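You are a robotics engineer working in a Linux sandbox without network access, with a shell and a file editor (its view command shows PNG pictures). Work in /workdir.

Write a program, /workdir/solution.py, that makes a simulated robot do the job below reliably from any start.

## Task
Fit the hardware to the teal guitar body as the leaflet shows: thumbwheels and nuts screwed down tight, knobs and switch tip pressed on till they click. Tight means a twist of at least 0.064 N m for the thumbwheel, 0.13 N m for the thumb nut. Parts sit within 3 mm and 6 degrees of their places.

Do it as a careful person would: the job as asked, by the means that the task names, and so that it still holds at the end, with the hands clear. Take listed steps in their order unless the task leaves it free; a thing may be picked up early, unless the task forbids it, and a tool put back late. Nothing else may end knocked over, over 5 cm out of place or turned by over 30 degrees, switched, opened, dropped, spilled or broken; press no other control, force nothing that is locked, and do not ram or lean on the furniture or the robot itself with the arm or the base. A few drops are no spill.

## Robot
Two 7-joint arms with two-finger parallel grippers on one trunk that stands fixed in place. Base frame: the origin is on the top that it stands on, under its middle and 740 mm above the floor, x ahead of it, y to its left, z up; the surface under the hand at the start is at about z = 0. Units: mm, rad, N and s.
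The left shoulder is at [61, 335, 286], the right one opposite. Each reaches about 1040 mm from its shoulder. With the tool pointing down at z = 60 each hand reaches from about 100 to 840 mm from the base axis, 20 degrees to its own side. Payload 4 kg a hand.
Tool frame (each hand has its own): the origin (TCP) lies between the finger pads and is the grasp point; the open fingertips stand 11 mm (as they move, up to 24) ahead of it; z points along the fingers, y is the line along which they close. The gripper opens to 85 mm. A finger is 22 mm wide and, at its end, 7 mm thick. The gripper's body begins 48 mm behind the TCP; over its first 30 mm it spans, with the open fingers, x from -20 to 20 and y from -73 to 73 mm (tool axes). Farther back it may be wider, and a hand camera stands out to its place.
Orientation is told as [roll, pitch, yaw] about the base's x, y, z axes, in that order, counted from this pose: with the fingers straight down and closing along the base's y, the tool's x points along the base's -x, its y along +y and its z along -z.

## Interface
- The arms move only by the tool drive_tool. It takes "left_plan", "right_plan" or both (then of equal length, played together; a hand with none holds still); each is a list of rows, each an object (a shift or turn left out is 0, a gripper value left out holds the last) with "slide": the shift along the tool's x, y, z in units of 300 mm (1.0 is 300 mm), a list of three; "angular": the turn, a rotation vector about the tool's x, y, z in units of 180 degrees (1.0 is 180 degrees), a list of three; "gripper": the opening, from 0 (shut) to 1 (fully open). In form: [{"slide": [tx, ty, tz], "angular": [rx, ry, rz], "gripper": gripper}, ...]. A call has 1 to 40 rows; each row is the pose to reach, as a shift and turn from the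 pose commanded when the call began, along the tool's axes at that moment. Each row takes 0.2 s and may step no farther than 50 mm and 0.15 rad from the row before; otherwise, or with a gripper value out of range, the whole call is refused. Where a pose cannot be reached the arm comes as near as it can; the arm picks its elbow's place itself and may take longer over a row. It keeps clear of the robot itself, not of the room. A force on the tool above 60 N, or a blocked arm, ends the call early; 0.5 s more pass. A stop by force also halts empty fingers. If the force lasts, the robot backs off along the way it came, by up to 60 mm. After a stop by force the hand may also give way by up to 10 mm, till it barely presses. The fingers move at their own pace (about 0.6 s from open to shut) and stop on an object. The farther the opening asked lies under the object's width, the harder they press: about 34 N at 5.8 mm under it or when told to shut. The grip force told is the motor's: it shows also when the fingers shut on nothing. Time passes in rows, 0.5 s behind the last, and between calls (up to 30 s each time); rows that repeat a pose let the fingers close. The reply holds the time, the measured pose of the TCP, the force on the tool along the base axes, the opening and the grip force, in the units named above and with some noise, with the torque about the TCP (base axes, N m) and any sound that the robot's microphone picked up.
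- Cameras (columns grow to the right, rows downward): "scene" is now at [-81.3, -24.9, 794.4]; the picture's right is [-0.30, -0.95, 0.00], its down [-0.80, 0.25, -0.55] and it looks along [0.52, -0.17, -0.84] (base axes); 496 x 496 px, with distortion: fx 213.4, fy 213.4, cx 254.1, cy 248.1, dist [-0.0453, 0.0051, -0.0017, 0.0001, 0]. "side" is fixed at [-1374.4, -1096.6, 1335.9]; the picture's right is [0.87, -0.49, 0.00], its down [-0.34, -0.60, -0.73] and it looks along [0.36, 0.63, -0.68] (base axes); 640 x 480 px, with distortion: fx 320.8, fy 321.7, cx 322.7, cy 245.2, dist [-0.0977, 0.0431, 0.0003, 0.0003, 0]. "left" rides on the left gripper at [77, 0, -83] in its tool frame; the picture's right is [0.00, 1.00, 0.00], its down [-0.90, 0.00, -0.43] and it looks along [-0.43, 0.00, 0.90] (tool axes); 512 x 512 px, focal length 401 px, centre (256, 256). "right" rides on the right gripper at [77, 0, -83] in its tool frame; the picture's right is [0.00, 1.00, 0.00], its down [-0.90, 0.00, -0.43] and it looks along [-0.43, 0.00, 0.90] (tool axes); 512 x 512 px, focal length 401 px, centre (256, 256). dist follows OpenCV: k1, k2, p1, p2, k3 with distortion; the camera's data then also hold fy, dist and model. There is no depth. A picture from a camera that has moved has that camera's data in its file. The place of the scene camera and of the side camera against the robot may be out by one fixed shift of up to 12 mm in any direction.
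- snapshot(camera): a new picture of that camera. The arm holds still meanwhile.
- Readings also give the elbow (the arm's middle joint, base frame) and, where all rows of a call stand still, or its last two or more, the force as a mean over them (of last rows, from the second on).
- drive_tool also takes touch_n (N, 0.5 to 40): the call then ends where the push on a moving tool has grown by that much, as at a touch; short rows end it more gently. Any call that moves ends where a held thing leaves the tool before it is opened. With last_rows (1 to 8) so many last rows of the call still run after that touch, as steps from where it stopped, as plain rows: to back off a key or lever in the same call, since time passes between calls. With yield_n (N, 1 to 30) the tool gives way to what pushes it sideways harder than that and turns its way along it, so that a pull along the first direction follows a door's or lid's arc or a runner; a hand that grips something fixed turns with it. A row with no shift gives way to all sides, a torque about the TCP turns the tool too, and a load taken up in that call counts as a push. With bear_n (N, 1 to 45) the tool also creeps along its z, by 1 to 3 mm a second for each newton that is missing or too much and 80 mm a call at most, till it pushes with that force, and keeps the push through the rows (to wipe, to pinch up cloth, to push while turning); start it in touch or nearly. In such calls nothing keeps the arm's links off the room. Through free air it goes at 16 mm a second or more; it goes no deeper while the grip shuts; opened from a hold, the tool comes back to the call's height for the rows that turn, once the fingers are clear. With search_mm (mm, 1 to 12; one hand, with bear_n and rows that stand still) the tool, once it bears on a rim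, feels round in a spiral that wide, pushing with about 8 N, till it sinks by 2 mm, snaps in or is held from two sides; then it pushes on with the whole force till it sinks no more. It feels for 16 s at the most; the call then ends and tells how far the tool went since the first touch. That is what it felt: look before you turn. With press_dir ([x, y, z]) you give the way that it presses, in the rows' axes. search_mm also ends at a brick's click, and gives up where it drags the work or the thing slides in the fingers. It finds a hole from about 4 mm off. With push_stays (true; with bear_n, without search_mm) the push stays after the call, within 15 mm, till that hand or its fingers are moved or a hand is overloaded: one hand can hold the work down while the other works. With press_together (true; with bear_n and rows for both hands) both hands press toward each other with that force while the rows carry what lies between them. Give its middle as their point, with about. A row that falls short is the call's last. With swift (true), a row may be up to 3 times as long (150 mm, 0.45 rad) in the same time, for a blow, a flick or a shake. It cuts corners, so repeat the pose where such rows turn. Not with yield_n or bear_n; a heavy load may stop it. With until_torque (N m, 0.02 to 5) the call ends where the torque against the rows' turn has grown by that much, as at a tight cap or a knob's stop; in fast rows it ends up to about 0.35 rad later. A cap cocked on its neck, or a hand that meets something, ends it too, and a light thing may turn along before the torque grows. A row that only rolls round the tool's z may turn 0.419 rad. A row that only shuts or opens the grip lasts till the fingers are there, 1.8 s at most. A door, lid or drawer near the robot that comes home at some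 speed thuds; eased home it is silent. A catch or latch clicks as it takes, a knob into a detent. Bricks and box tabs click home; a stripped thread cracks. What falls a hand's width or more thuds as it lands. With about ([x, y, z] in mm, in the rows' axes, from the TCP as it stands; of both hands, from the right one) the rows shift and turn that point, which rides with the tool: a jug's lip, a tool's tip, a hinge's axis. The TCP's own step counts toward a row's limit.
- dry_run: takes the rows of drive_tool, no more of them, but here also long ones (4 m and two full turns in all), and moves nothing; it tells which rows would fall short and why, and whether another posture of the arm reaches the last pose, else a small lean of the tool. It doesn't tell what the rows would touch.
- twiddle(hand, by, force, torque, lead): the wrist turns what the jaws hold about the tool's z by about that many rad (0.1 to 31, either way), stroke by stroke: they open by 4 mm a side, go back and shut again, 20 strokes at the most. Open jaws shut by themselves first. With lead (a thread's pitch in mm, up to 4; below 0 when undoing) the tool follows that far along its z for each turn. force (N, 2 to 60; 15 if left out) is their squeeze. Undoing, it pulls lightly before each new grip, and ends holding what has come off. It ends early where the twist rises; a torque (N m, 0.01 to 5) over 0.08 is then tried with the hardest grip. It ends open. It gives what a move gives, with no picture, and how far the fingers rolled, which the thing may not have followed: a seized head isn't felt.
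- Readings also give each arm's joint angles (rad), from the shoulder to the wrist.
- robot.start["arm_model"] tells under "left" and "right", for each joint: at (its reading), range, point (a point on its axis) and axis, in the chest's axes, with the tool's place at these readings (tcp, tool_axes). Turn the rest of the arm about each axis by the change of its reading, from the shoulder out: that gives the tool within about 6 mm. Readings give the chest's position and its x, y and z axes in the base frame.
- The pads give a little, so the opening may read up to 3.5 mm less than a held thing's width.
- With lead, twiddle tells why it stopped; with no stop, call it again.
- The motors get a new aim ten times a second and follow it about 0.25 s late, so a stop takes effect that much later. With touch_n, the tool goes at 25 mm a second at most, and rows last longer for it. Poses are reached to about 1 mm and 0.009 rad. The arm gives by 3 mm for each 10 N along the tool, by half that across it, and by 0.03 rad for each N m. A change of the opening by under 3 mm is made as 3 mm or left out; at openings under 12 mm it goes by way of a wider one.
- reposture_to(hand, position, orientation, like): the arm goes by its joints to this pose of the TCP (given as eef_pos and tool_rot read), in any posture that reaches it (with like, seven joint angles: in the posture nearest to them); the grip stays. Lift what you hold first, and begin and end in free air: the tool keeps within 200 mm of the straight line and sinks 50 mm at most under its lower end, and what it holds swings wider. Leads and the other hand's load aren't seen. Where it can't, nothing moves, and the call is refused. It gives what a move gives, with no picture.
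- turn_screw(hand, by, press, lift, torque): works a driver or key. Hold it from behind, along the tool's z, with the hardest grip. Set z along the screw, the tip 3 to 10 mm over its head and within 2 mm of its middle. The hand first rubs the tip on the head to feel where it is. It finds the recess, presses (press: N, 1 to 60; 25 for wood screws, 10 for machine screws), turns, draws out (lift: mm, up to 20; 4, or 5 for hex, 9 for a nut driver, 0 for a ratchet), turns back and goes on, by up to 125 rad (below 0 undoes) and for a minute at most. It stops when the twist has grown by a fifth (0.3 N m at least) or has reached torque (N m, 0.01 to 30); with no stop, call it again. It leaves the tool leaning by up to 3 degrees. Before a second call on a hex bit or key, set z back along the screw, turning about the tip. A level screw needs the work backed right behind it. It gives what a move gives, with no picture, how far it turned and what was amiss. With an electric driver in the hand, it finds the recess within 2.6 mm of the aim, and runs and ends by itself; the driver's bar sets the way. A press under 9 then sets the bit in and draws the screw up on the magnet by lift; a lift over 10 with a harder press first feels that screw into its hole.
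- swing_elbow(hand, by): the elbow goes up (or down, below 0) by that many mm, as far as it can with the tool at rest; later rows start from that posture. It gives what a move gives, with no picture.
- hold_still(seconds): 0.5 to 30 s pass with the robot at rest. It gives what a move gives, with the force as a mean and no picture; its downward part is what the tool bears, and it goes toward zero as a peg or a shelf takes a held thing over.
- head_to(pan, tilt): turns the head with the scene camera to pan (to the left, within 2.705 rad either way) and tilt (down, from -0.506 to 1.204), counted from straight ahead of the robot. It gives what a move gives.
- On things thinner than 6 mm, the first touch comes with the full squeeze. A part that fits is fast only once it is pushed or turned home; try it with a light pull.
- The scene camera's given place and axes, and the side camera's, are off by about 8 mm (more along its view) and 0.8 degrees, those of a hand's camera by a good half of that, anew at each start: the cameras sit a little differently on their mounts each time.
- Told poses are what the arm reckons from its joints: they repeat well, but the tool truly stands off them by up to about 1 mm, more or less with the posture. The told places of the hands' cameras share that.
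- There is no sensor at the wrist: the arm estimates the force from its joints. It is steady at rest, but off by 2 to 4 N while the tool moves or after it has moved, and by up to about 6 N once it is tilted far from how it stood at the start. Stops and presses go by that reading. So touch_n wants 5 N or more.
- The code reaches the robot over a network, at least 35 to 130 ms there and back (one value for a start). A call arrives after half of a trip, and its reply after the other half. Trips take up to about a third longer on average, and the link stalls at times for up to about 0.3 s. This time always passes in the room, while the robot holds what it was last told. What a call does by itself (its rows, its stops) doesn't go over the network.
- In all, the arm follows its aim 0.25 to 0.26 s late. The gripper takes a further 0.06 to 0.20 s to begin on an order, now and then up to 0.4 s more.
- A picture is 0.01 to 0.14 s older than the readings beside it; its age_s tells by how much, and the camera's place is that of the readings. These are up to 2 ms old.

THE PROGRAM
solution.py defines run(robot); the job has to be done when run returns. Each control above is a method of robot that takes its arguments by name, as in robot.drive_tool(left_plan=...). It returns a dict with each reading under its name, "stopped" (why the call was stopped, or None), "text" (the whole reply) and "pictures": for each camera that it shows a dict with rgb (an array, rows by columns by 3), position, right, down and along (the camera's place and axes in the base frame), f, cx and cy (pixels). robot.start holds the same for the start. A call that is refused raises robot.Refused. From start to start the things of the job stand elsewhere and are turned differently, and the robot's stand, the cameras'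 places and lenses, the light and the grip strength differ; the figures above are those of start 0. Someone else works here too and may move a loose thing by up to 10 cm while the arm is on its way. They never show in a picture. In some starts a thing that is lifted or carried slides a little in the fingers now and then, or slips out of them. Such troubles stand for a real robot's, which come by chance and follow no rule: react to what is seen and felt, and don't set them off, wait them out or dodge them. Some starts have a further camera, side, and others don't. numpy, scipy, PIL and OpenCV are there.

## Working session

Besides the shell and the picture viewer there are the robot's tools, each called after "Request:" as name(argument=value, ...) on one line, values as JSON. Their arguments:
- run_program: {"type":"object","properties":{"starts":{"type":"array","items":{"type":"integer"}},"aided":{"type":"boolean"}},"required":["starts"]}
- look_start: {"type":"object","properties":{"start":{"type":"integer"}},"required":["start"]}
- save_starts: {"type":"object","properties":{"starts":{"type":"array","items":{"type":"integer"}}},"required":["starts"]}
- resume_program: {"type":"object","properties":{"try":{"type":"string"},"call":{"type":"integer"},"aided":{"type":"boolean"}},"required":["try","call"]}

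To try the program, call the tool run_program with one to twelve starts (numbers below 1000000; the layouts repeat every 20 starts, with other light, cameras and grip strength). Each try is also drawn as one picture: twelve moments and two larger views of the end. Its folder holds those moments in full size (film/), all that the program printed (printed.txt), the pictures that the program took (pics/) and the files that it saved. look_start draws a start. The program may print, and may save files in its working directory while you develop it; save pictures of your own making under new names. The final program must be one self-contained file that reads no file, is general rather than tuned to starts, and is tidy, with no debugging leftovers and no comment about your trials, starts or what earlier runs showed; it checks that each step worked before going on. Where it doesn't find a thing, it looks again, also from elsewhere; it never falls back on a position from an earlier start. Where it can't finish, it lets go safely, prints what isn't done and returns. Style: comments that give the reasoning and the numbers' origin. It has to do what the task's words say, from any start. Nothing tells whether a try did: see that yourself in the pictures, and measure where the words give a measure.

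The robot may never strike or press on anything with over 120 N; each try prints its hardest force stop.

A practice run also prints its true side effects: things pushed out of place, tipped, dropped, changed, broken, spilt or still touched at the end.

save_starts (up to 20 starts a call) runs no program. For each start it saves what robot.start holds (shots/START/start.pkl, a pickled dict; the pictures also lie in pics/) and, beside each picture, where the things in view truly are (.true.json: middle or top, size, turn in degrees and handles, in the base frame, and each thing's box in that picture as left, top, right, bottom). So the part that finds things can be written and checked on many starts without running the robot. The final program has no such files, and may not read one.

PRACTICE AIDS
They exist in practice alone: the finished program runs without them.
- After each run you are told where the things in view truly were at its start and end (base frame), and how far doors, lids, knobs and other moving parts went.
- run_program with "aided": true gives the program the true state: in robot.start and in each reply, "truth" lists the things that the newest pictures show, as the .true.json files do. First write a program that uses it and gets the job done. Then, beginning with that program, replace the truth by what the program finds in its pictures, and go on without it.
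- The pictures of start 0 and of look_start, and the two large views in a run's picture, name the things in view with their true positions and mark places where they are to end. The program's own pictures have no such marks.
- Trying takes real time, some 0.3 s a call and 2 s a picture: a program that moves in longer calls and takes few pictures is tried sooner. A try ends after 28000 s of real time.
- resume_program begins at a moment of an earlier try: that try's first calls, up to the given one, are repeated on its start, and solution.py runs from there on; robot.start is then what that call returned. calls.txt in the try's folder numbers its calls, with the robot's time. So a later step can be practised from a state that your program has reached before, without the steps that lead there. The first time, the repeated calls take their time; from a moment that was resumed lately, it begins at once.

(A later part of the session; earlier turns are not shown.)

Request:
run_program(starts=[80,81,82,84,85,87,89,91,94,97,98,99], aided=true)

```text
start 80: the program ran to its end; ended at 1320 s after 1101 calls; force stops 0; side effects: none; picture: runs/023_start80/film.png
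truly, at the start (base frame, mm): tailpiece spacer middle [461.0, 319.0, 6.0], turned -39.0 degrees; tailpiece spacer middle [205.0, 312.0, 6.0], turned -163.0 degrees; guitar bridge middle [140.0, 172.0, 7.0], turned 22.0 degrees; tailpiece middle [505.0, 156.0, 8.0], turned -102.0 degrees; neck pickup middle [247.0, -450.0, 13.0], turned 56.0 degrees; pickup ring middle [276.0, -547.0, 6.0], turned -90.0 degrees; bridge pickup middle [363.0, -374.0, 13.0], turned -17.0 degrees; pickup ring middle [425.0, -483.0, 6.0], turned 90.0 degrees; pickguard middle [540.0, -418.0, 14.0], turned -88.0 degrees; switch ring middle [543.0, -519.0, 14.0], turned -88.0 degrees; thumbwheel middle [352.0, 159.0, 6.0], turned -35.0 degrees; thumbwheel middle [357.0, 286.0, 6.0], turned 158.0 degrees; thumb nut middle [252.0, 211.0, 8.0], turned -153.0 degrees; thumb nut middle [402.0, 160.0, 8.0], turned -138.0 degrees; volume knob middle [236.0, 141.0, 10.0], turned 156.0 degrees; volume knob middle [561.0, 224.0, 8.0], turned 147.0 degrees
truly, at the end (base frame, mm): tailpiece spacer middle [461.0, 319.0, 6.0], turned -39.0 degrees; tailpiece spacer middle [205.0, 312.0, 6.0], turned -163.0 degrees; guitar bridge middle [140.0, 172.0, 7.0], turned 22.0 degrees; tailpiece middle [505.0, 156.0, 8.0], turned -102.0 degrees; neck pickup middle [349.0, -186.0, 45.0], turned 90.0 degrees; pickup ring middle [350.0, -185.0, 50.0], turned -90.0 degrees; bridge pickup middle [348.0, -88.0, 45.0], turned 90.0 degrees; pickup ring middle [348.0, -88.0, 50.0], turned -89.0 degrees; pickguard middle [276.0, -170.0, 54.0], turned -90.0 degrees; switch ring middle [433.0, -239.0, 48.0], turned 176.0 degrees; thumbwheel middle [352.0, 159.0, 6.0], turned -35.0 degrees; thumbwheel middle [357.0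, 286.0, 6.0], turned 158.0 degrees; thumb nut middle [252.0, 211.0, 8.0], turned -153.0 degrees; thumb nut middle [402.0, 160.0, 8.0], turned -138.0 degrees; volume knob middle [236.0, 141.0, 10.0], turned 156.0 degrees; volume knob middle [561.0, 224.0, 8.0], turned 147.0 degrees
Trying again: the right arm was stopped on its way: dropped.
Trying again: the right arm was stopped on its way: dropped.
Trying again: the right arm was stopped on its way: dropped.
Trying again: the right arm was stopped on its way: dropped.
Trying again: the right arm was stopped on its way: dropped.
Trying again: the right arm was stopped on its way: dropped.
Trying again: the right arm was stopped on its way: dropped.
Trying again: no hand had room to take a switch ring.
The switch ring is not at [ 559. -495.]; looking for it.
Trying again: no hand had room to take a switch ring.
The switch ring is not at [ 552. -506.]; looking for it.
Trying again: the fingers met something 13 mm above the grip on the switch ring.
Trying again: the fingers met something 12 mm above the grip on the switch ring.
The switch ring is not at [ 544. -568.]; looking for it.
Trying again: the fingers shut to 0 mm on a switch ring of 33 mm.
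The switch ring is not at [ 533. -588.]; looking for it.
Trying again: the right arm was stopped on its way: dropped.
Not done: thumbwheel, thumbwheel, bridge, spacer, spacer, tailpiece, thumb nut, thumb nut, switch tip, tone knob, tone knob, volume knob, volume knob.

start 81: the program ran to its end; ended at 1656 s after 1377 calls; force stops 0; side effects: none; picture: runs/023_start81/film.png
truly, at the start (base frame, mm): tailpiece spacer middle [337.0, 274.0, 6.0], turned -114.0 degrees; guitar bridge middle [440.0, 170.0, 9.0], turned -109.0 degrees; tailpiece middle [203.0, 175.0, 8.0], turned 172.0 degrees; neck pickup middle [271.0, -475.0, 13.0], turned -104.0 degrees; pickup ring middle [291.0, -402.0, 6.0], turned -90.0 degrees; bridge pickup middle [92.0, -441.0, 11.0], turned -162.0 degrees; pickup ring middle [573.0, -462.0, 4.0], turned 19.0 degrees; pickguard middle [416.0, -463.0, 16.0], turned -99.0 degrees; switch ring middle [399.0, -562.0, 16.0], turned -99.0 degrees; thumbwheel middle [325.0, 233.0, 6.0], turned -139.0 degrees; thumbwheel middle [349.0, 329.0, 6.0], turned 127.0 degrees; thumb nut middle [587.0, 180.0, 6.0], turned -2.0 degrees; thumb nut middle [522.0, 266.0, 7.0], turned 39.0 degrees; volume knob middle [354.0, 149.0, 10.0], turned -90.0 degrees; volume knob middle [260.0, 329.0, 10.0], turned -27.0 degrees; tone knob middle [269.0, 277.0, 10.0], turned 88.0 degrees
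truly, at the end (base frame, mm): tailpiece spacer middle [337.0, 274.0, 6.0], turned -114.0 degrees; guitar bridge middle [440.0, 170.0, 9.0], turned -109.0 degrees; tailpiece middle [203.0, 175.0, 8.0], turned 172.0 degrees; neck pickup middle [350.0, -185.0, 45.0], turned -90.0 degrees; pickup ring middle [301.0, -320.0, 19.0], turned -65.0 degrees; bridge pickup middle [348.0, -87.0, 45.0], turned -90.0 degrees; pickup ring middle [349.0, -87.0, 50.0], turned 90.0 degrees; pickguard middle [276.0, -169.0, 54.0], turned -90.0 degrees; switch ring middle [433.0, -240.0, 48.0], turned -46.0 degrees; thumbwheel middle [325.0, 233.0, 6.0], turned -139.0 degrees; thumbwheel middle [349.0, 329.0, 6.0], turned 127.0 degrees; thumb nut middle [587.0, 180.0, 6.0], turned -2.0 degrees; thumb nut middle [522.0, 266.0, 7.0], turned 39.0 degrees; volume knob middle [354.0, 149.0, 10.0], turned -90.0 degrees; volume knob middle [260.0, 329.0, 10.0], turned -27.0 degrees; tone knob middle [269.0, 277.0, 10.0], turned 88.0 degrees
Trying again: the right arm was stopped on its way: dropped.
Trying again: the right arm was stopped on its way: dropped.
Trying again: the right arm was stopped on its way: dropped.
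Trying again: the right arm was stopped on its way: dropped.
Trying again: the right arm was stopped on its way: dropped.
Trying again: no hand had room to take a pickup ring.
Trying again: no hand had room to take a pickup ring.
Trying again: no hand had room to take a pickup ring.
Trying again: no hand had room to take a pickup ring.
Trying again: no hand had room to take a pickup ring.
Trying again: no hand had room to take a pickup ring.
Trying again: no hand had room to take a pickup ring.
Trying again: no hand had room to take a pickup ring.
Trying again: no hand had room to take a pickup ring.
Trying again: no hand had room to take a pickup ring.
gave up no hand had room to take a pickup ring
Not done: thumbwheel, thumbwheel, bridge, spacer, spacer, tailpiece, thumb nut, thumb nut, pickup ring, pickguard, switch ring, switch tip, tone knob, tone knob, volume knob, volume knob.
Trying again: the right arm was stopped on its way: dropped.
Trying again: the right arm was stopped on its way: dropped.
Trying again: the right arm was stopped on its way: dropped.
Trying again: the right arm was stopped on its way: dropped.
Not done: thumbwheel, thumbwheel, bridge, spacer, spacer, tailpiece, thumb nut, thumb nut, pickup ring, switch tip, tone knob, tone knob, volume knob, volume knob.

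start 82: the program ran to its end; ended at 1426 s after 1074 calls; force stops 0; side effects: none; picture: runs/023_start82/film.png
truly, at the start (base frame, mm): tailpiece spacer middle [399.0, 245.0, 6.0], turned 63.0 degrees; guitar bridge middle [380.0, 436.0, 9.0], turned -94.0 degrees; tailpiece middle [405.0, 293.0, 8.0], turned 102.0 degrees; neck pickup middle [254.0, -449.0, 13.0], turned -34.0 degrees; pickup ring middle [598.0, -277.0, 4.0], turned 77.0 degrees; bridge pickup middle [408.0, -387.0, 13.0], turned 27.0 degrees; pickup ring middle [191.0, -336.0, 6.0], turned 41.0 degrees; pickguard middle [483.0, -294.0, 16.0], turned -90.0 degrees; switch ring middle [483.0, -395.0, 16.0], turned -90.0 degrees; thumbwheel middle [192.0, 442.0, 6.0], turned -174.0 degrees; thumbwheel middle [465.0, 243.0, 6.0], turned -167.0 degrees; thumb nut middle [560.0, 406.0, 6.0], turned -173.0 degrees; thumb nut middle [141.0, 143.0, 6.0], turned -155.0 degrees; volume knob middle [223.0, 296.0, 10.0], turned 168.0 degrees; volume knob middle [259.0, 344.0, 10.0], turned 88.0 degrees; tone knob middle [327.0, 386.0, 10.0], turned 139.0 degrees
truly, at the end (base frame, mm): guitar bridge middle [380.0, 436.0, 9.0], turned -94.0 degrees; tailpiece middle [405.0, 293.0, 8.0], turned 102.0 degrees; neck pickup middle [349.0, -85.0, 45.0], turned 90.0 degrees; pickup ring middle [349.0, -85.0, 50.0], turned 90.0 degrees; bridge pickup middle [349.0, 13.0, 45.0], turned 90.0 degrees; pickup ring middle [348.0, 13.0, 50.0], turned -90.0 degrees; pickguard middle [276.0, -69.0, 54.0], turned -90.0 degrees; switch ring middle [433.0, -140.0, 48.0], turned -52.0 degrees; thumb nut middle [141.0, 143.0, 6.0], turned -155.0 degrees; volume knob middle [223.0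, 296.0, 10.0], turned 168.0 degrees; volume knob middle [259.0, 344.0, 10.0], turned 88.0 degrees; tone knob middle [327.0, 386.0, 10.0], turned 139.0 degrees; tone knob middle [316.0, 253.0, 10.0], turned 97.0 degrees; valve cage middle [301.0, 750.0, 114.0], turned -90.0 degrees; cage nut middle [301.0, 626.0, 66.0], turned -90.0 degrees; valve amplifier middle [340.0, 750.0, 60.0], turned -90.0 degrees
Trying again: the right arm was stopped on its way: dropped.
The bridge pickup is not at [ 406. -388.]; looking for it.
Trying again: the right arm was stopped on its way: dropped.
Trying again: the right arm was stopped on its way: dropped.
Trying again: the left arm was stopped on its way: dropped.
Trying again: the left arm was stopped on its way: dropped.
Trying again: the left arm was stopped on its way: dropped.
Trying again: the right arm was stopped on its way: dropped.
Trying again: the left arm was stopped on its way: stopped in row 18 (left hand): the held thing left the tool; the commanded pose is now the measured one.
Trying again: the right arm was stopped on its way: dropped.
Trying again: the right arm was stopped on its way: dropped.
Not done: thumbwheel, thumbwheel, bridge, spacer, spacer, tailpiece, thumb nut, thumb nut, switch tip, tone knob, tone knob, volume knob, volume knob.

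start 84: the program ran to its end; ended at 1804 s after 1418 calls; force stops 0; side effects: none; picture: runs/023_start84/film.png
truly, at the start (base frame, mm): guitar bridge middle [392.0, 194.0, 9.0], turned 16.0 degrees; tailpiece middle [486.0, 157.0, 8.0], turned -110.0 degrees; neck pickup middle [401.0, -399.0, 13.0], turned -123.0 degrees; pickup ring middle [630.0, -420.0, 4.0], turned 160.0 degrees; bridge pickup middle [107.0, -440.0, 11.0], turned 126.0 degrees; pickup ring middle [250.0, -410.0, 6.0], turned 117.0 degrees; pickguard middle [492.0, -400.0, 16.0], turned -90.0 degrees; switch ring middle [493.0, -501.0, 16.0], turned -90.0 degrees; thumbwheel middle [163.0, 140.0, 4.0], turned -162.0 degrees; thumb nut middle [290.0, 260.0, 8.0], turned 80.0 degrees; thumb nut middle [567.0, 180.0, 6.0], turned 87.0 degrees; volume knob middle [541.0, 289.0, 8.0], turned 21.0 degrees; volume knob middle [445.0, 243.0, 10.0], turned 49.0 degrees; tone knob middle [139.0, 262.0, 8.0], turned 9.0 degrees; tone knob middle [102.0, 128.0, 8.0], turned -38.0 degrees; switch tip middle [317.0, 323.0, 8.0], turned -155.0 degrees
truly, at the end (base frame, mm): guitar bridge middle [392.0, 194.0, 9.0], turned 16.0 degrees; tailpiece middle [486.0, 157.0, 8.0], turned -110.0 degrees; neck pickup middle [349.0, -186.0, 45.0], turned -90.0 degrees; pickup ring middle [349.0, -185.0, 50.0], turned -90.0 degrees; bridge pickup middle [349.0, -88.0, 45.0], turned -90.0 degrees; pickup ring middle [350.0, -88.0, 50.0], turned 90.0 degrees; pickguard middle [276.0, -169.0, 54.0], turned -90.0 degrees; switch ring middle [420.0, -384.0, 17.0], turned 126.0 degrees; thumbwheel middle [163.0, 140.0, 4.0], turned -162.0 degrees; thumb nut middle [290.0, 260.0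, 8.0], turned 80.0 degrees; thumb nut middle [567.0, 180.0, 6.0], turned 87.0 degrees; volume knob middle [541.0, 289.0, 8.0], turned 21.0 degrees; volume knob middle [445.0, 243.0, 10.0], turned 49.0 degrees; tone knob middle [139.0, 262.0, 8.0], turned 9.0 degrees; tone knob middle [102.0, 128.0, 8.0], turned -38.0 degrees; valve cage middle [301.0, 650.0, 114.0], turned -90.0 degrees
Trying again: the right arm was stopped on its way: dropped.
Trying again: the right arm was stopped on its way: dropped.
Trying again: the right arm was stopped on its way: dropped.
Trying again: the right arm was stopped on its way: dropped.
Trying again: the right arm was stopped on its way: dropped.
Trying again: the left arm was stopped on its way: dropped.
Trying again: the right arm was stopped on its way: dropped.
Trying again: the right arm was stopped on its way: dropped.
Trying again: the right arm was stopped on its way: dropped.
The switch ring is not at [382. 425.]; looking for it.
Trying again: no hand had room to take a switch ring.
The switch ring is not at [ 419. -384.]; looking for it.
The switch ring is not at [ 497. -510.]; looking for it.
Trying again: no switch ring is to be seen on the bench.
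gave up too long: switch ring
Not done: thumbwheel, thumbwheel, bridge, spacer, spacer, tailpiece, thumb nut, thumb nut, switch ring, switch tip, tone knob, tone knob, volume knob, volume knob.
Not done: thumbwheel, thumbwheel, bridge, spacer, spacer, tailpiece, thumb nut, thumb nut, switch ring, switch tip, tone knob, tone knob, volume knob, volume knob.

start 85: the program ran to its end; ended at 1205 s after 944 calls; force stops 0; side effects: none; picture: runs/023_start85/film.png
truly, at the start (base frame, mm): tailpiece spacer middle [423.0, 336.0, 6.0], turned -27.0 degrees; guitar bridge middle [349.0, 248.0, 9.0], turned -101.0 degrees; tailpiece middle [505.0, 240.0, 8.0], turned 97.0 degrees; neck pickup middle [147.0, -251.0, 11.0], turned -176.0 degrees; pickup ring middle [292.0, -249.0, 6.0], turned -90.0 degrees; bridge pickup middle [309.0, -338.0, 13.0], turned 129.0 degrees; pickup ring middle [598.0, -279.0, 4.0], turned -78.0 degrees; pickguard middle [472.0, -322.0, 16.0], turned -91.0 degrees; switch ring middle [470.0, -423.0, 16.0], turned -91.0 degrees; thumbwheel middle [574.0, 285.0, 4.0], turned -30.0 degrees; thumbwheel middle [422.0, 226.0, 6.0], turned 94.0 degrees; thumb nut middle [429.0, 375.0, 8.0], turned 84.0 degrees; thumb nut middle [290.0, 418.0, 8.0], turned 108.0 degrees; volume knob middle [104.0, 241.0, 8.0], turned -114.0 degrees; volume knob middle [524.0, 369.0, 9.0], turned 124.0 degrees; tone knob middle [486.0, 422.0, 10.0], turned -61.0 degrees
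truly, at the end (base frame, mm): guitar bridge middle [349.0, 248.0, 9.0], turned -101.0 degrees; tailpiece middle [505.0, 240.0, 8.0], turned 97.0 degrees; neck pickup middle [349.0, -85.0, 45.0], turned 90.0 degrees; pickup ring middle [349.0, -85.0, 50.0], turned -90.0 degrees; bridge pickup middle [350.0, 12.0, 45.0], turned 90.0 degrees; pickup ring middle [350.0, 12.0, 50.0], turned 90.0 degrees; pickguard middle [275.0, -69.0, 54.0], turned -90.0 degrees; switch ring middle [433.0, -140.0, 48.0], turned -38.0 degrees; thumbwheel middle [422.0, 226.0, 6.0], turned 94.0 degrees; thumb nut middle [429.0, 375.0, 8.0], turned 84.0 degrees; thumb nut middle [290.0, 418.0, 8.0], turned 108.0 degrees; volume knob middle [104.0, 241.0, 8.0], turned -114.0 degrees; volume knob middle [524.0, 369.0, 9.0], turned 124.0 degrees; tone knob middle [486.0, 422.0, 10.0], turned -61.0 degrees; tone knob middle [345.0, 353.0, 10.0], turned 70.0 degrees; valve cage middle [301.0, 750.0, 114.0], turned -90.0 degrees
Trying again: the left arm was stopped on its way: dropped.
Trying again: the left arm was stopped on its way: dropped.
Trying again: the right arm was stopped on its way: dropped.
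Trying again: the right arm was stopped on its way: dropped.
Trying again: the right arm was stopped on its way: dropped.
Trying again: the fingers met something 8 mm above the grip on the pickup ring.
Trying again: the left arm was stopped on its way: dropped.
Trying again: the left arm was stopped on its way: dropped.
Trying again: the right arm was stopped on its way: dropped.
Trying again: the right arm was stopped on its way: dropped.
Not done: thumbwheel, thumbwheel, bridge, spacer, spacer, tailpiece, thumb nut, thumb nut, switch tip, tone knob, tone knob, volume knob, volume knob.

start 87: the program ran to its end; ended at 2267 s after 1728 calls; force stops 0; side effects: none; picture: runs/023_start87/film.png
truly, at the start (base frame, mm): tailpiece spacer middle [313.0, -53.0, 6.0], turned 30.0 degrees; tailpiece spacer middle [520.0, -122.0, 5.0], turned -101.0 degrees; guitar bridge middle [329.0, -154.0, 9.0], turned -118.0 degrees; tailpiece middle [109.0, -56.0, 6.0], turned -23.0 degrees; neck pickup middle [142.0, -638.0, 11.0], turned 160.0 degrees; pickup ring middle [251.0, -771.0, 6.0], turned 171.0 degrees; bridge pickup middle [409.0, -832.0, 13.0], turned -6.0 degrees; pickup ring middle [391.0, -660.0, 6.0], turned 100.0 degrees; pickguard middle [483.0, -694.0, 16.0], turned -90.0 degrees; switch ring middle [483.0, -795.0, 16.0], turned -90.0 degrees; thumbwheel middle [469.0, -86.0, 6.0], turned 147.0 degrees; thumbwheel middle [509.0, -48.0, 6.0], turned -86.0 degrees; thumb nut middle [239.0, -46.0, 8.0], turned -97.0 degrees; thumb nut middle [330.0, 40.0, 8.0], turned 85.0 degrees; volume knob middle [450.0, -164.0, 10.0], turned 64.0 degrees; volume knob middle [117.0, -227.0, 8.0], turned 146.0 degrees
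truly, at the end (base frame, mm): tailpiece spacer middle [313.0, -53.0, 6.0], turned 30.0 degrees; guitar bridge middle [329.0, -154.0, 9.0], turned -118.0 degrees; tailpiece middle [109.0, -56.0, 6.0], turned -23.0 degrees; neck pickup middle [350.0, -484.0, 45.0], turned -90.0 degrees; pickup ring middle [350.0, -484.0, 50.0], turned -90.0 degrees; bridge pickup middle [348.0, -388.0, 45.0], turned -90.0 degrees; pickup ring middle [349.0, -387.0, 50.0], turned 91.0 degrees; pickguard middle [275.0, -469.0, 54.0], turned -90.0 degrees; switch ring middle [434.0, -540.0, 48.0], turned -106.0 degrees; thumbwheel middle [469.0, -86.0, 6.0], turned 147.0 degrees; thumbwheel middle [509.0, -48.0, 6.0], turned -86.0 degrees; thumb nut middle [239.0, -46.0, 8.0], turned -97.0 degrees; thumb nut middle [330.0, 40.0, 8.0], turned 85.0 degrees; volume knob middle [450.0, -164.0, 10.0], turned 64.0 degrees; volume knob middle [117.0, -227.0, 8.0], turned 146.0 degrees; tone knob middle [567.0, 12.0, 8.0], turned 107.0 degrees
Trying again: the right arm was stopped on its way: dropped.
Trying again: the fingers shut to 0 mm on a bridge pickup of 38 mm.
Trying again: the fingers shut to 0 mm on a bridge pickup of 38 mm.
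The bridge pickup is not at [ 390. -657.]; looking for it.
Trying again: the fingers shut to 0 mm on a bridge pickup of 38 mm.
Trying again: the fingers shut to 0 mm on a bridge pickup of 38 mm.
The bridge pickup is not at [ 392. -661.]; looking for it.
Trying again: the right arm was stopped on its way: dropped.
Trying again: the right arm was stopped on its way: dropped.
The neck pickup is not at [ 250. -771.]; looking for it.
Trying again: no hand had room to take a neck pickup.
Trying again: the fingers shut to 0 mm on a neck pickup of 38 mm.
Trying again: the fingers shut to 0 mm on a neck pickup of 38 mm.
The neck pickup is not at [ 254. -771.]; looking for it.
Trying again: the fingers shut to 0 mm on a neck pickup of 38 mm.
Trying again: the fingers shut to 0 mm on a neck pickup of 38 mm.
The neck pickup is not at [ 252. -780.]; looking for it.
Trying again: the fingers shut to 0 mm on a neck pickup of 38 mm.
The neck pickup is not at [ 389. -661.]; looking for it.
Trying again: the fingers shut to 0 mm on a neck pickup of 38 mm.
Trying again: the fingers shut to 0 mm on a neck pickup of 38 mm.
The neck pickup is not at [ 388. -663.]; looking for it.
The neck pickup is not at [ 252. -770.]; looking for it.
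Trying again: the right arm was stopped on its way: dropped.
Trying again: the right arm was stopped on its way: dropped.
Trying again: the right arm was stopped on its way: dropped.
Trying again: the right arm was stopped on its way: dropped.
The pickguard is not at [ 365. -673.]; looking for it.
Trying again: the right arm was stopped on its way: dropped.
Trying again: the right arm was stopped on its way: dropped.
Trying again: the right arm was stopped on its way: dropped.
Not done: thumbwheel, thumbwheel, bridge, spacer, spacer, tailpiece, thumb nut, thumb nut, switch tip, tone knob, tone knob, volume knob, volume knob.

start 89: the program ran to its end; ended at 1959 s after 1158 calls; force stops 0; side effects: none; picture: runs/023_start89/film.png
truly, at the start (base frame, mm): tailpiece spacer middle [374.0, 312.0, 6.0], turned -125.0 degrees; tailpiece spacer middle [60.0, 201.0, 4.0], turned -59.0 degrees; guitar bridge middle [326.0, 237.0, 9.0], turned -77.0 degrees; tailpiece middle [483.0, 270.0, 8.0], turned 79.0 degrees; neck pickup middle [205.0, -269.0, 13.0], turned -49.0 degrees; pickup ring middle [519.0, -474.0, 5.0], turned -125.0 degrees; bridge pickup middle [185.0, -445.0, 13.0], turned 75.0 degrees; pickup ring middle [379.0, -344.0, 6.0], turned 144.0 degrees; pickguard middle [536.0, -291.0, 15.0], turned -117.0 degrees; switch ring middle [490.0, -380.0, 17.0], turned -117.0 degrees; thumbwheel middle [264.0, 439.0, 6.0], turned -25.0 degrees; thumbwheel middle [282.0, 312.0, 6.0], turned -109.0 degrees; thumb nut middle [212.0, 379.0, 8.0], turned -142.0 degrees; thumb nut middle [449.0, 444.0, 8.0], turned 3.0 degrees; volume knob middle [551.0, 362.0, 8.0], turned -132.0 degrees; volume knob middle [512.0, 418.0, 10.0],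 turned 102.0 degrees
truly, at the end (base frame, mm): guitar bridge middle [349.0, 53.0, 63.0], turned -90.0 degrees; tailpiece middle [483.0, 270.0, 8.0], turned 79.0 degrees; neck pickup middle [205.0, -269.0, 13.0], turned -49.0 degrees; pickup ring middle [519.0, -474.0, 5.0], turned -125.0 degrees; bridge pickup middle [185.0, -445.0, 13.0], turned 75.0 degrees; pickup ring middle [379.0, -344.0, 6.0], turned 144.0 degrees; pickguard middle [536.0, -291.0, 15.0], turned -117.0 degrees; switch ring middle [490.0, -380.0, 17.0], turned -117.0 degrees; thumb nut middle [212.0, 379.0, 8.0], turned -142.0 degrees; thumb nut middle [449.0, 444.0, 8.0], turned 3.0 degrees; volume knob middle [551.0, 362.0, 8.0], turned -132.0 degrees; volume knob middle [512.0, 418.0, 10.0], turned 102.0 degrees; tone knob middle [107.0, 213.0, 8.0], turned -19.0 degrees; tone knob middle [587.0, 315.0, 8.0], turned -176.0 degrees; switch tip middle [433.0, -140.0, 63.0], turned -34.0 degrees; valve cage middle [301.0, 750.0, 114.0], turned -90.0 degrees
Trying again: the right arm was stopped on its way: dropped.
Trying again: the right arm was stopped on its way: dropped.
Trying again: the right arm was stopped on its way: dropped.
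Trying again: the right arm was stopped on its way: dropped.
Trying again: the right arm was stopped on its way: dropped.
Trying again: the left arm was stopped on its way: dropped.
Trying again: the left arm was stopped on its way: stopped in row 11 (left hand): the held thing left the tool; the commanded pose is now the measured one.
Trying again: the right arm was stopped on its way: dropped.
Trying again: the left arm was stopped on its way: dropped.
Trying again: the right arm was stopped on its way: dropped.
Not done: tailpiece, thumb nut, thumb nut, bridge pickup, neck pickup, pickup ring, pickup ring, pickguard, switch ring, tone knob, tone knob, volume knob, volume knob.

start 91: the program ran to its end; ended at 2342 s after 1438 calls; force stops 0; side effects: none; picture: runs/023_start91/film.png
truly, at the start (base frame, mm): guitar bridge middle [505.0, 425.0, 8.0], turned -29.0 degrees; tailpiece middle [291.0, 275.0, 8.0], turned -95.0 degrees; neck pickup middle [287.0, -471.0, 13.0], turned -143.0 degrees; pickup ring middle [407.0, -303.0, 6.0], turned -81.0 degrees; bridge pickup middle [127.0, -248.0, 11.0], turned 177.0 degrees; pickup ring middle [570.0, -424.0, 4.0], turned -32.0 degrees; pickguard middle [388.0, -415.0, 16.0], turned -69.0 degrees; switch ring middle [424.0, -510.0, 16.0], turned -69.0 degrees; thumbwheel middle [221.0, 376.0, 6.0], turned -37.0 degrees; thumb nut middle [451.0, 225.0, 8.0], turned -70.0 degrees; thumb nut middle [573.0, 235.0, 6.0], turned -111.0 degrees; volume knob middle [397.0, 290.0, 10.0], turned -12.0 degrees; volume knob middle [524.0, 277.0, 9.0], turned 33.0 degrees; tone knob middle [485.0, 338.0, 10.0], turned -91.0 degrees; tone knob middle [349.0, 342.0, 10.0], turned -26.0 degrees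; leaflet middle [620.0, -58.0, 133.0], turned -89.0 degrees
truly, at the end (base frame, mm): guitar bridge middle [349.0, 4.0, 63.0], turned 90.0 degrees; tailpiece middle [291.0, 275.0, 8.0], turned -95.0 degrees; neck pickup middle [287.0, -471.0, 13.0], turned -143.0 degrees; pickup ring middle [407.0, -303.0, 6.0], turned -81.0 degrees; bridge pickup middle [127.0, -248.0, 11.0], turned 177.0 degrees; pickup ring middle [570.0, -424.0, 4.0], turned -32.0 degrees; pickguard middle [388.0, -415.0, 16.0], turned -69.0 degrees; switch ring middle [424.0, -510.0, 16.0], turned -69.0 degrees; thumb nut middle [451.0, 225.0, 8.0], turned -70.0 degrees; volume knob middle [397.0, 290.0, 10.0], turned -12.0 degrees; volume knob middle [524.0, 277.0, 9.0], turned 33.0 degrees; tone knob middle [485.0, 338.0, 10.0], turned -91.0 degrees; tone knob middle [349.0, 342.0, 10.0], turned -26.0 degrees; switch tip middle [433.0, -190.0, 63.0], turned -83.0 degrees; valve cage middle [301.0, 700.0, 114.0], turned -90.0 degrees; valve amplifier middle [340.0, 700.0, 60.0], turned -90.0 degrees
Trying again: the right arm was stopped on its way: dropped.
Trying again: the left arm was stopped on its way: dropped.
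Trying again: the left arm was stopped on its way: dropped.
Trying again: the left arm was stopped on its way: dropped.
Trying again: the right arm was stopped on its way: dropped.
Trying again: the right arm was stopped on its way: dropped.
Trying again: the right arm was stopped on its way: dropped.
Trying again: neither hand gets over the switch tip.
Trying again: the right arm was stopped on its way: dropped.
Trying again: no switch tip is to be seen on the bench.
Not done: tailpiece, thumb nut, thumb nut, bridge pickup, neck pickup, pickup ring, pickup ring, pickguard, switch ring, tone knob, tone knob, volume knob, volume knob.

start 94: the program ran to its end; ended at 1888 s after 1298 calls; force stops 0; side effects: none; picture: runs/023_start94/film.png
truly, at the start (base frame, mm): tailpiece spacer middle [39.0, 215.0, 4.0], turned 40.0 degrees; tailpiece spacer middle [460.0, 160.0, 6.0], turned 79.0 degrees; guitar bridge middle [113.0, 116.0, 8.0], turned -97.0 degrees; tailpiece middle [240.0, 60.0, 8.0], turned 22.0 degrees; neck pickup middle [220.0, -668.0, 13.0], turned 143.0 degrees; pickup ring middle [304.0, -682.0, 6.0], turned 4.0 degrees; bridge pickup middle [163.0, -522.0, 13.0], turned 90.0 degrees; pickup ring middle [279.0, -522.0, 6.0], turned -149.0 degrees; pickguard middle [423.0, -537.0, 16.0], turned -84.0 degrees; switch ring middle [434.0, -638.0, 16.0], turned -84.0 degrees; thumbwheel middle [345.0, 38.0, 6.0], turned 166.0 degrees; thumbwheel middle [362.0, 194.0, 6.0], turned 131.0 degrees; thumb nut middle [100.0, 57.0, 6.0], turned -35.0 degrees; thumb nut middle [412.0, 65.0, 8.0], turned 178.0 degrees; volume knob middle [536.0, 116.0, 8.0], turned 115.0 degrees; volume knob middle [172.0, 56.0, 10.0], turned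 19.0 degrees
truly, at the end (base frame, mm): tailpiece spacer middle [39.0, 215.0, 4.0], turned 40.0 degrees; guitar bridge middle [113.0, 116.0, 8.0], turned -97.0 degrees; tailpiece middle [240.0, 60.0, 8.0], turned 22.0 degrees; neck pickup middle [299.0, -335.0, 45.0], turned -90.0 degrees; pickup ring middle [300.0, -238.0, 50.0], turned 89.0 degrees; bridge pickup middle [300.0, -239.0, 45.0], turned -90.0 degrees; pickup ring middle [299.0, -335.0, 50.0], turned -90.0 degrees; pickguard middle [225.0, -319.0, 54.0], turned -90.0 degrees; switch ring middle [383.0, -390.0, 48.0], turned -11.0 degrees; thumbwheel middle [345.0, 38.0, 6.0], turned 166.0 degrees; thumbwheel middle [362.0, 194.0, 6.0], turned 131.0 degrees; thumb nut middle [100.0, 57.0, 6.0], turned -35.0 degrees; thumb nut middle [412.0, 65.0, 8.0], turned 178.0 degrees; volume knob middle [536.0, 116.0, 8.0], turned 115.0 degrees; volume knob middle [172.0, 56.0, 10.0], turned 19.0 degrees; tone knob middle [400.0, 141.0, 10.0], turned 157.0 degrees
Trying again: the right arm was stopped on its way: dropped.
Trying again: the right arm was stopped on its way: dropped.
Trying again: the fingers shut to 0 mm on a bridge pickup of 38 mm.
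The bridge pickup is not at [ 307. -680.]; looking for it.
Trying again: the fingers shut to 0 mm on a bridge pickup of 38 mm.
Trying again: the fingers shut to 0 mm on a bridge pickup of 38 mm.
The bridge pickup is not at [ 303. -689.]; looking for it.
Trying again: the right arm was stopped on its way: dropped.
Trying again: the right arm was stopped on its way: dropped.
Trying again: the right arm was stopped on its way: dropped.
Trying again: the right arm was stopped on its way: stopped in row 11 (right hand): the held thing left the tool; the commanded pose is now the measured one.
Trying again: the right arm was stopped: stopped in row 3 (right hand): the held thing left the tool; the commanded pose is now the measured one.
Trying again: the right arm was stopped: stopped in row 3 (right hand): the held thing left the tool; the commanded pose is now the measured one.
Trying again: the right arm was stopped on its way: dropped.
Trying again: the right arm was stopped on its way: dropped.
Trying again: no hand had room to take a switch ring.
Trying again: the right arm was stopped on its way: dropped.
Not done: thumbwheel, thumbwheel, bridge, spacer, spacer, tailpiece, thumb nut, thumb nut, switch tip, tone knob, tone knob, volume knob, volume knob.

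start 97: the program ran to its end; ended at 1345 s after 1072 calls; force stops 0; side effects: none; picture: runs/023_start97/film.png
truly, at the start (base frame, mm): guitar bridge middle [177.0, 434.0, 8.0], turned 46.0 degrees; tailpiece middle [392.0, 333.0, 8.0], turned -84.0 degrees; neck pickup middle [490.0, -368.0, 12.0], turned 79.0 degrees; pickup ring middle [629.0, -284.0, 4.0], turned -5.0 degrees; bridge pickup middle [295.0, -365.0, 12.0], turned 83.0 degrees; pickup ring middle [225.0, -226.0, 6.0], turned -36.0 degrees; pickguard middle [441.0, -194.0, 16.0], turned -69.0 degrees; switch ring middle [477.0, -288.0, 16.0], turned -69.0 degrees; thumbwheel middle [136.0, 295.0, 4.0], turned -35.0 degrees; thumbwheel middle [352.0, 493.0, 6.0], turned -100.0 degrees; thumb nut middle [302.0, 347.0, 8.0], turned 58.0 degrees; thumb nut middle [427.0, 454.0, 8.0], turned -91.0 degrees; volume knob middle [522.0, 498.0, 9.0], turned 57.0 degrees; volume knob middle [372.0, 427.0, 10.0], turned -117.0 degrees; tone knob middle [589.0, 351.0, 8.0], turned -105.0 degrees; tone knob middle [528.0, 379.0, 9.0], turned -148.0 degrees
truly, at the end (base frame, mm): guitar bridge middle [177.0, 434.0, 8.0], turned 46.0 degrees; tailpiece middle [392.0, 333.0, 8.0], turned -84.0 degrees; neck pickup middle [348.0, 15.0, 45.0], turned -90.0 degrees; pickup ring middle [348.0, 15.0, 50.0], turned 91.0 degrees; bridge pickup middle [348.0, 113.0, 45.0], turned 90.0 degrees; pickup ring middle [349.0, 112.0, 50.0], turned -90.0 degrees; pickguard middle [275.0, 31.0, 54.0], turned -90.0 degrees; switch ring middle [433.0, -40.0, 48.0], turned -54.0 degrees; thumbwheel middle [136.0, 295.0, 4.0], turned -35.0 degrees; thumb nut middle [302.0, 347.0, 8.0],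 turned 58.0 degrees; volume knob middle [522.0, 498.0, 9.0], turned 57.0 degrees; volume knob middle [372.0, 427.0, 10.0], turned -117.0 degrees; tone knob middle [589.0, 351.0, 8.0], turned -105.0 degrees; tone knob middle [528.0, 379.0, 9.0], turned -148.0 degrees; valve cage middle [301.0, 850.0, 114.0], turned -90.0 degrees; cage nut middle [301.0, 726.0, 66.0], turned -90.0 degrees
Trying again: the left arm was stopped on its way: dropped.
The bridge pickup is not at [ 318. -153.]; looking for it.
Trying again: the right arm was stopped on its way: dropped.
Trying again: the left arm was stopped on its way: dropped.
Trying again: the left arm was stopped on its way: dropped.
Trying again: the right arm was stopped on its way: dropped.
Trying again: the right arm was stopped on its way: dropped.
Trying again: the right arm was stopped on its way: dropped.
Trying again: the right arm was stopped on its way: dropped.
The switch ring is not at [ 476. -289.]; looking for it.
Trying again: the right arm was stopped on its way: dropped.
Not done: thumbwheel, thumbwheel, bridge, spacer, spacer, tailpiece, thumb nut, thumb nut, switch tip, tone knob, tone knob, volume knob, volume knob.

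start 98: the program ran to its end; ended at 1920 s after 1494 calls; force stops 0; side effects: none; picture: runs/023_start98/film.png
truly, at the start (base frame, mm): tailpiece spacer middle [327.0, 131.0, 6.0], turned -103.0 degrees; guitar bridge middle [363.0, 239.0, 9.0], turned 3.0 degrees; tailpiece middle [82.0, 167.0, 6.0], turned 50.0 degrees; neck pickup middle [352.0, -534.0, 13.0], turned -122.0 degrees; pickup ring middle [211.0, -359.0, 6.0], turned 99.0 degrees; bridge pickup middle [328.0, -355.0, 13.0], turned 25.0 degrees; pickup ring middle [546.0, -573.0, 5.0], turned -112.0 degrees; pickguard middle [505.0, -389.0, 16.0], turned -98.0 degrees; switch ring middle [490.0, -489.0, 16.0], turned -98.0 degrees; thumbwheel middle [520.0, 252.0, 6.0], turned 64.0 degrees; thumbwheel middle [510.0, 142.0, 6.0], turned -26.0 degrees; thumb nut middle [202.0, 217.0, 8.0], turned 2.0 degrees; thumb nut middle [412.0, 321.0, 8.0], turned -84.0 degrees; volume knob middle [244.0, 166.0, 10.0], turned 93.0 degrees; volume knob middle [337.0, 328.0, 10.0], turned -156.0 degrees; tone knob middle [148.0, 283.0, 8.0], turned -174.0 degrees
truly, at the end (base frame, mm): tailpiece spacer middle [113.0, -33.0, 4.0], turned -157.0 degrees; guitar bridge middle [363.0, 239.0, 9.0], turned 3.0 degrees; tailpiece middle [82.0, 167.0, 6.0], turned 50.0 degrees; neck pickup middle [348.0, -184.0, 45.0], turned -90.0 degrees; pickup ring middle [349.0, -185.0, 50.0], turned 90.0 degrees; bridge pickup middle [349.0, -88.0, 45.0], turned 90.0 degrees; pickup ring middle [350.0, -88.0, 50.0], turned -90.0 degrees; pickguard middle [276.0, -169.0, 54.0], turned -90.0 degrees; switch ring middle [434.0, -240.0, 48.0], turned -97.0 degrees; thumbwheel middle [520.0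, 252.0, 6.0], turned 64.0 degrees; thumbwheel middle [510.0, 142.0, 6.0], turned -26.0 degrees; thumb nut middle [202.0, 217.0, 8.0], turned 2.0 degrees; thumb nut middle [412.0, 321.0, 8.0], turned -84.0 degrees; volume knob middle [244.0, 166.0, 10.0], turned 93.0 degrees; volume knob middle [337.0, 328.0, 10.0], turned -156.0 degrees; tone knob middle [148.0, 283.0, 8.0], turned -174.0 degrees
Trying again: the right arm was stopped on its way: dropped.
Trying again: the right arm was stopped on its way: stopped in row 11 (right hand): the held thing left the tool; the commanded pose is now the measured one.
The bridge pickup is not at [ 212. -357.]; looking for it.
Trying again: no hand had room to take a bridge pickup.
Trying again: no hand had room to take a bridge pickup.
The bridge pickup is not at [ 213. -355.]; looking for it.
The bridge pickup is not at [ 212. -358.]; looking for it.
Trying again: no hand had room to take a bridge pickup.
The neck pickup is not at [ 352. -534.]; looking for it.
Trying again: the right arm was stopped on its way: dropped.
Trying again: the right arm was stopped: stopped in row 3 (right hand): the held thing left the tool; the commanded pose is now the measured one.
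Trying again: the fingers shut to 0 mm on a pickup ring of 10 mm.
Trying again: the right arm was stopped on its way: dropped.
Trying again: the right arm was stopped: stopped in row 3 (right hand): the held thing left the tool; the commanded pose is now the measured one.
Trying again: the fingers shut to 0 mm on a pickup ring of 10 mm.
Trying again: the right arm was stopped on its way: stopped in row 17 (right hand): the held thing left the tool; the commanded pose is now the measured one.
Trying again: the right arm was stopped on its way: stopped in row 9 (right hand): the held thing left the tool; the commanded pose is now the measured one.
Trying again: the left arm was stopped on its way: dropped.
Trying again: the left arm was stopped on its way: dropped.
Trying again: the right arm was stopped on its way: dropped.
Trying again: the right arm was stopped on its way: dropped.
Trying again: the right arm was stopped on its way: dropped.
Not done: thumbwheel, thumbwheel, bridge, spacer, spacer, tailpiece, thumb nut, thumb nut, switch tip, tone knob, tone knob, volume knob, volume knob.

start 99: the program ran to its end; ended at 2049 s after 1504 calls; force stops 0; side effects: none; picture: runs/023_start99/film.png
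truly, at the start (base frame, mm): guitar bridge middle [88.0, 449.0, 7.0], turned -118.0 degrees; tailpiece middle [335.0, 329.0, 8.0], turned -13.0 degrees; neck pickup middle [339.0, -289.0, 13.0], turned -5.0 degrees; pickup ring middle [523.0, -410.0, 4.0], turned -94.0 degrees; bridge pickup middle [140.0, -228.0, 13.0], turned -49.0 degrees; pickup ring middle [593.0, -262.0, 4.0], turned -118.0 degrees; pickguard middle [411.0, -230.0, 16.0], turned -91.0 degrees; switch ring middle [409.0, -331.0, 16.0], turned -91.0 degrees; thumbwheel middle [476.0, 341.0, 4.0], turned -77.0 degrees; thumbwheel middle [399.0, 450.0, 6.0], turned 97.0 degrees; thumb nut middle [428.0, 383.0, 8.0], turned 44.0 degrees; thumb nut middle [229.0, 350.0, 8.0], turned 3.0 degrees; volume knob middle [397.0, 285.0, 10.0], turned 29.0 degrees; volume knob middle [2.0, 196.0, 8.0], turned 30.0 degrees; tone knob middle [199.0, 405.0, 10.0], turned 120.0 degrees; tone knob middle [512.0, 424.0, 8.0], turned -148.0 degrees
truly, at the end (base frame, mm): tailpiece spacer middle [178.0, 314.0, 6.0], turned 12.0 degrees; guitar bridge middle [88.0, 449.0, 7.0], turned -118.0 degrees; tailpiece middle [335.0, 329.0, 8.0], turned -13.0 degrees; neck pickup middle [298.0, -34.0, 45.0], turned 90.0 degrees; pickup ring middle [299.0, 62.0, 50.0], turned 90.0 degrees; bridge pickup middle [298.0, 61.0, 45.0], turned 90.0 degrees; pickup ring middle [298.0, -35.0, 50.0], turned -90.0 degrees; pickguard middle [226.0, -20.0, 54.0], turned -90.0 degrees; switch ring middle [327.0, -326.0, 17.0], turned 3.0 degrees; thumb nut middle [428.0, 383.0, 8.0], turned 44.0 degrees; thumb nut middle [229.0, 350.0, 8.0], turned 3.0 degrees; volume knob middle [397.0, 285.0, 10.0], turned 29.0 degrees;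 volume knob middle [2.0, 196.0, 8.0], turned 30.0 degrees; tone knob middle [199.0, 405.0, 10.0], turned 120.0 degrees; tone knob middle [512.0, 424.0, 8.0], turned -148.0 degrees; valve cage middle [251.0, 800.0, 114.0], turned -90.0 degrees
Trying again: the left arm was stopped on its way: dropped.
Trying again: the left arm was stopped on its way: stopped in row 11 (left hand): the held thing left the tool; the commanded pose is now the measured one.
Trying again: the left arm was stopped on its way: dropped.
The neck pickup is not at [ 297. -177.]; looking for it.
Trying again: the right arm was stopped on its way: dropped.
Trying again: the right arm was stopped on its way: dropped.
Trying again: the fingers shut to 0 mm on a pickup ring of 10 mm.
Trying again: the right arm was stopped on its way: dropped.
Trying again: the right arm was stopped on its way: dropped.
Trying again: no hand had room to take a pickguard.
The pickguard is not at [ 444. -240.]; looking for it.
Trying again: no hand had room to take a pickguard.
The pickguard is not at [ 453. -242.]; looking for it.
Trying again: the right arm was stopped on its way: dropped.
Trying again: the right arm was stopped on its way: dropped.
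The switch ring is not at [ 326. -329.]; looking for it.
The switch ring is not at [ 323. -332.]; looking for it.
Trying again: no switch ring is to be seen on the bench.
gave up too long: switch ring
Not done: thumbwheel, thumbwheel, bridge, spacer, spacer, tailpiece, thumb nut, thumb nut, switch ring, switch tip, tone knob, tone knob, volume knob, volume knob.
Not done: thumbwheel, thumbwheel, bridge, spacer, spacer, tailpiece, thumb nut, thumb nut, switch ring, switch tip, tone knob, tone knob, volume knob, volume knob.
```

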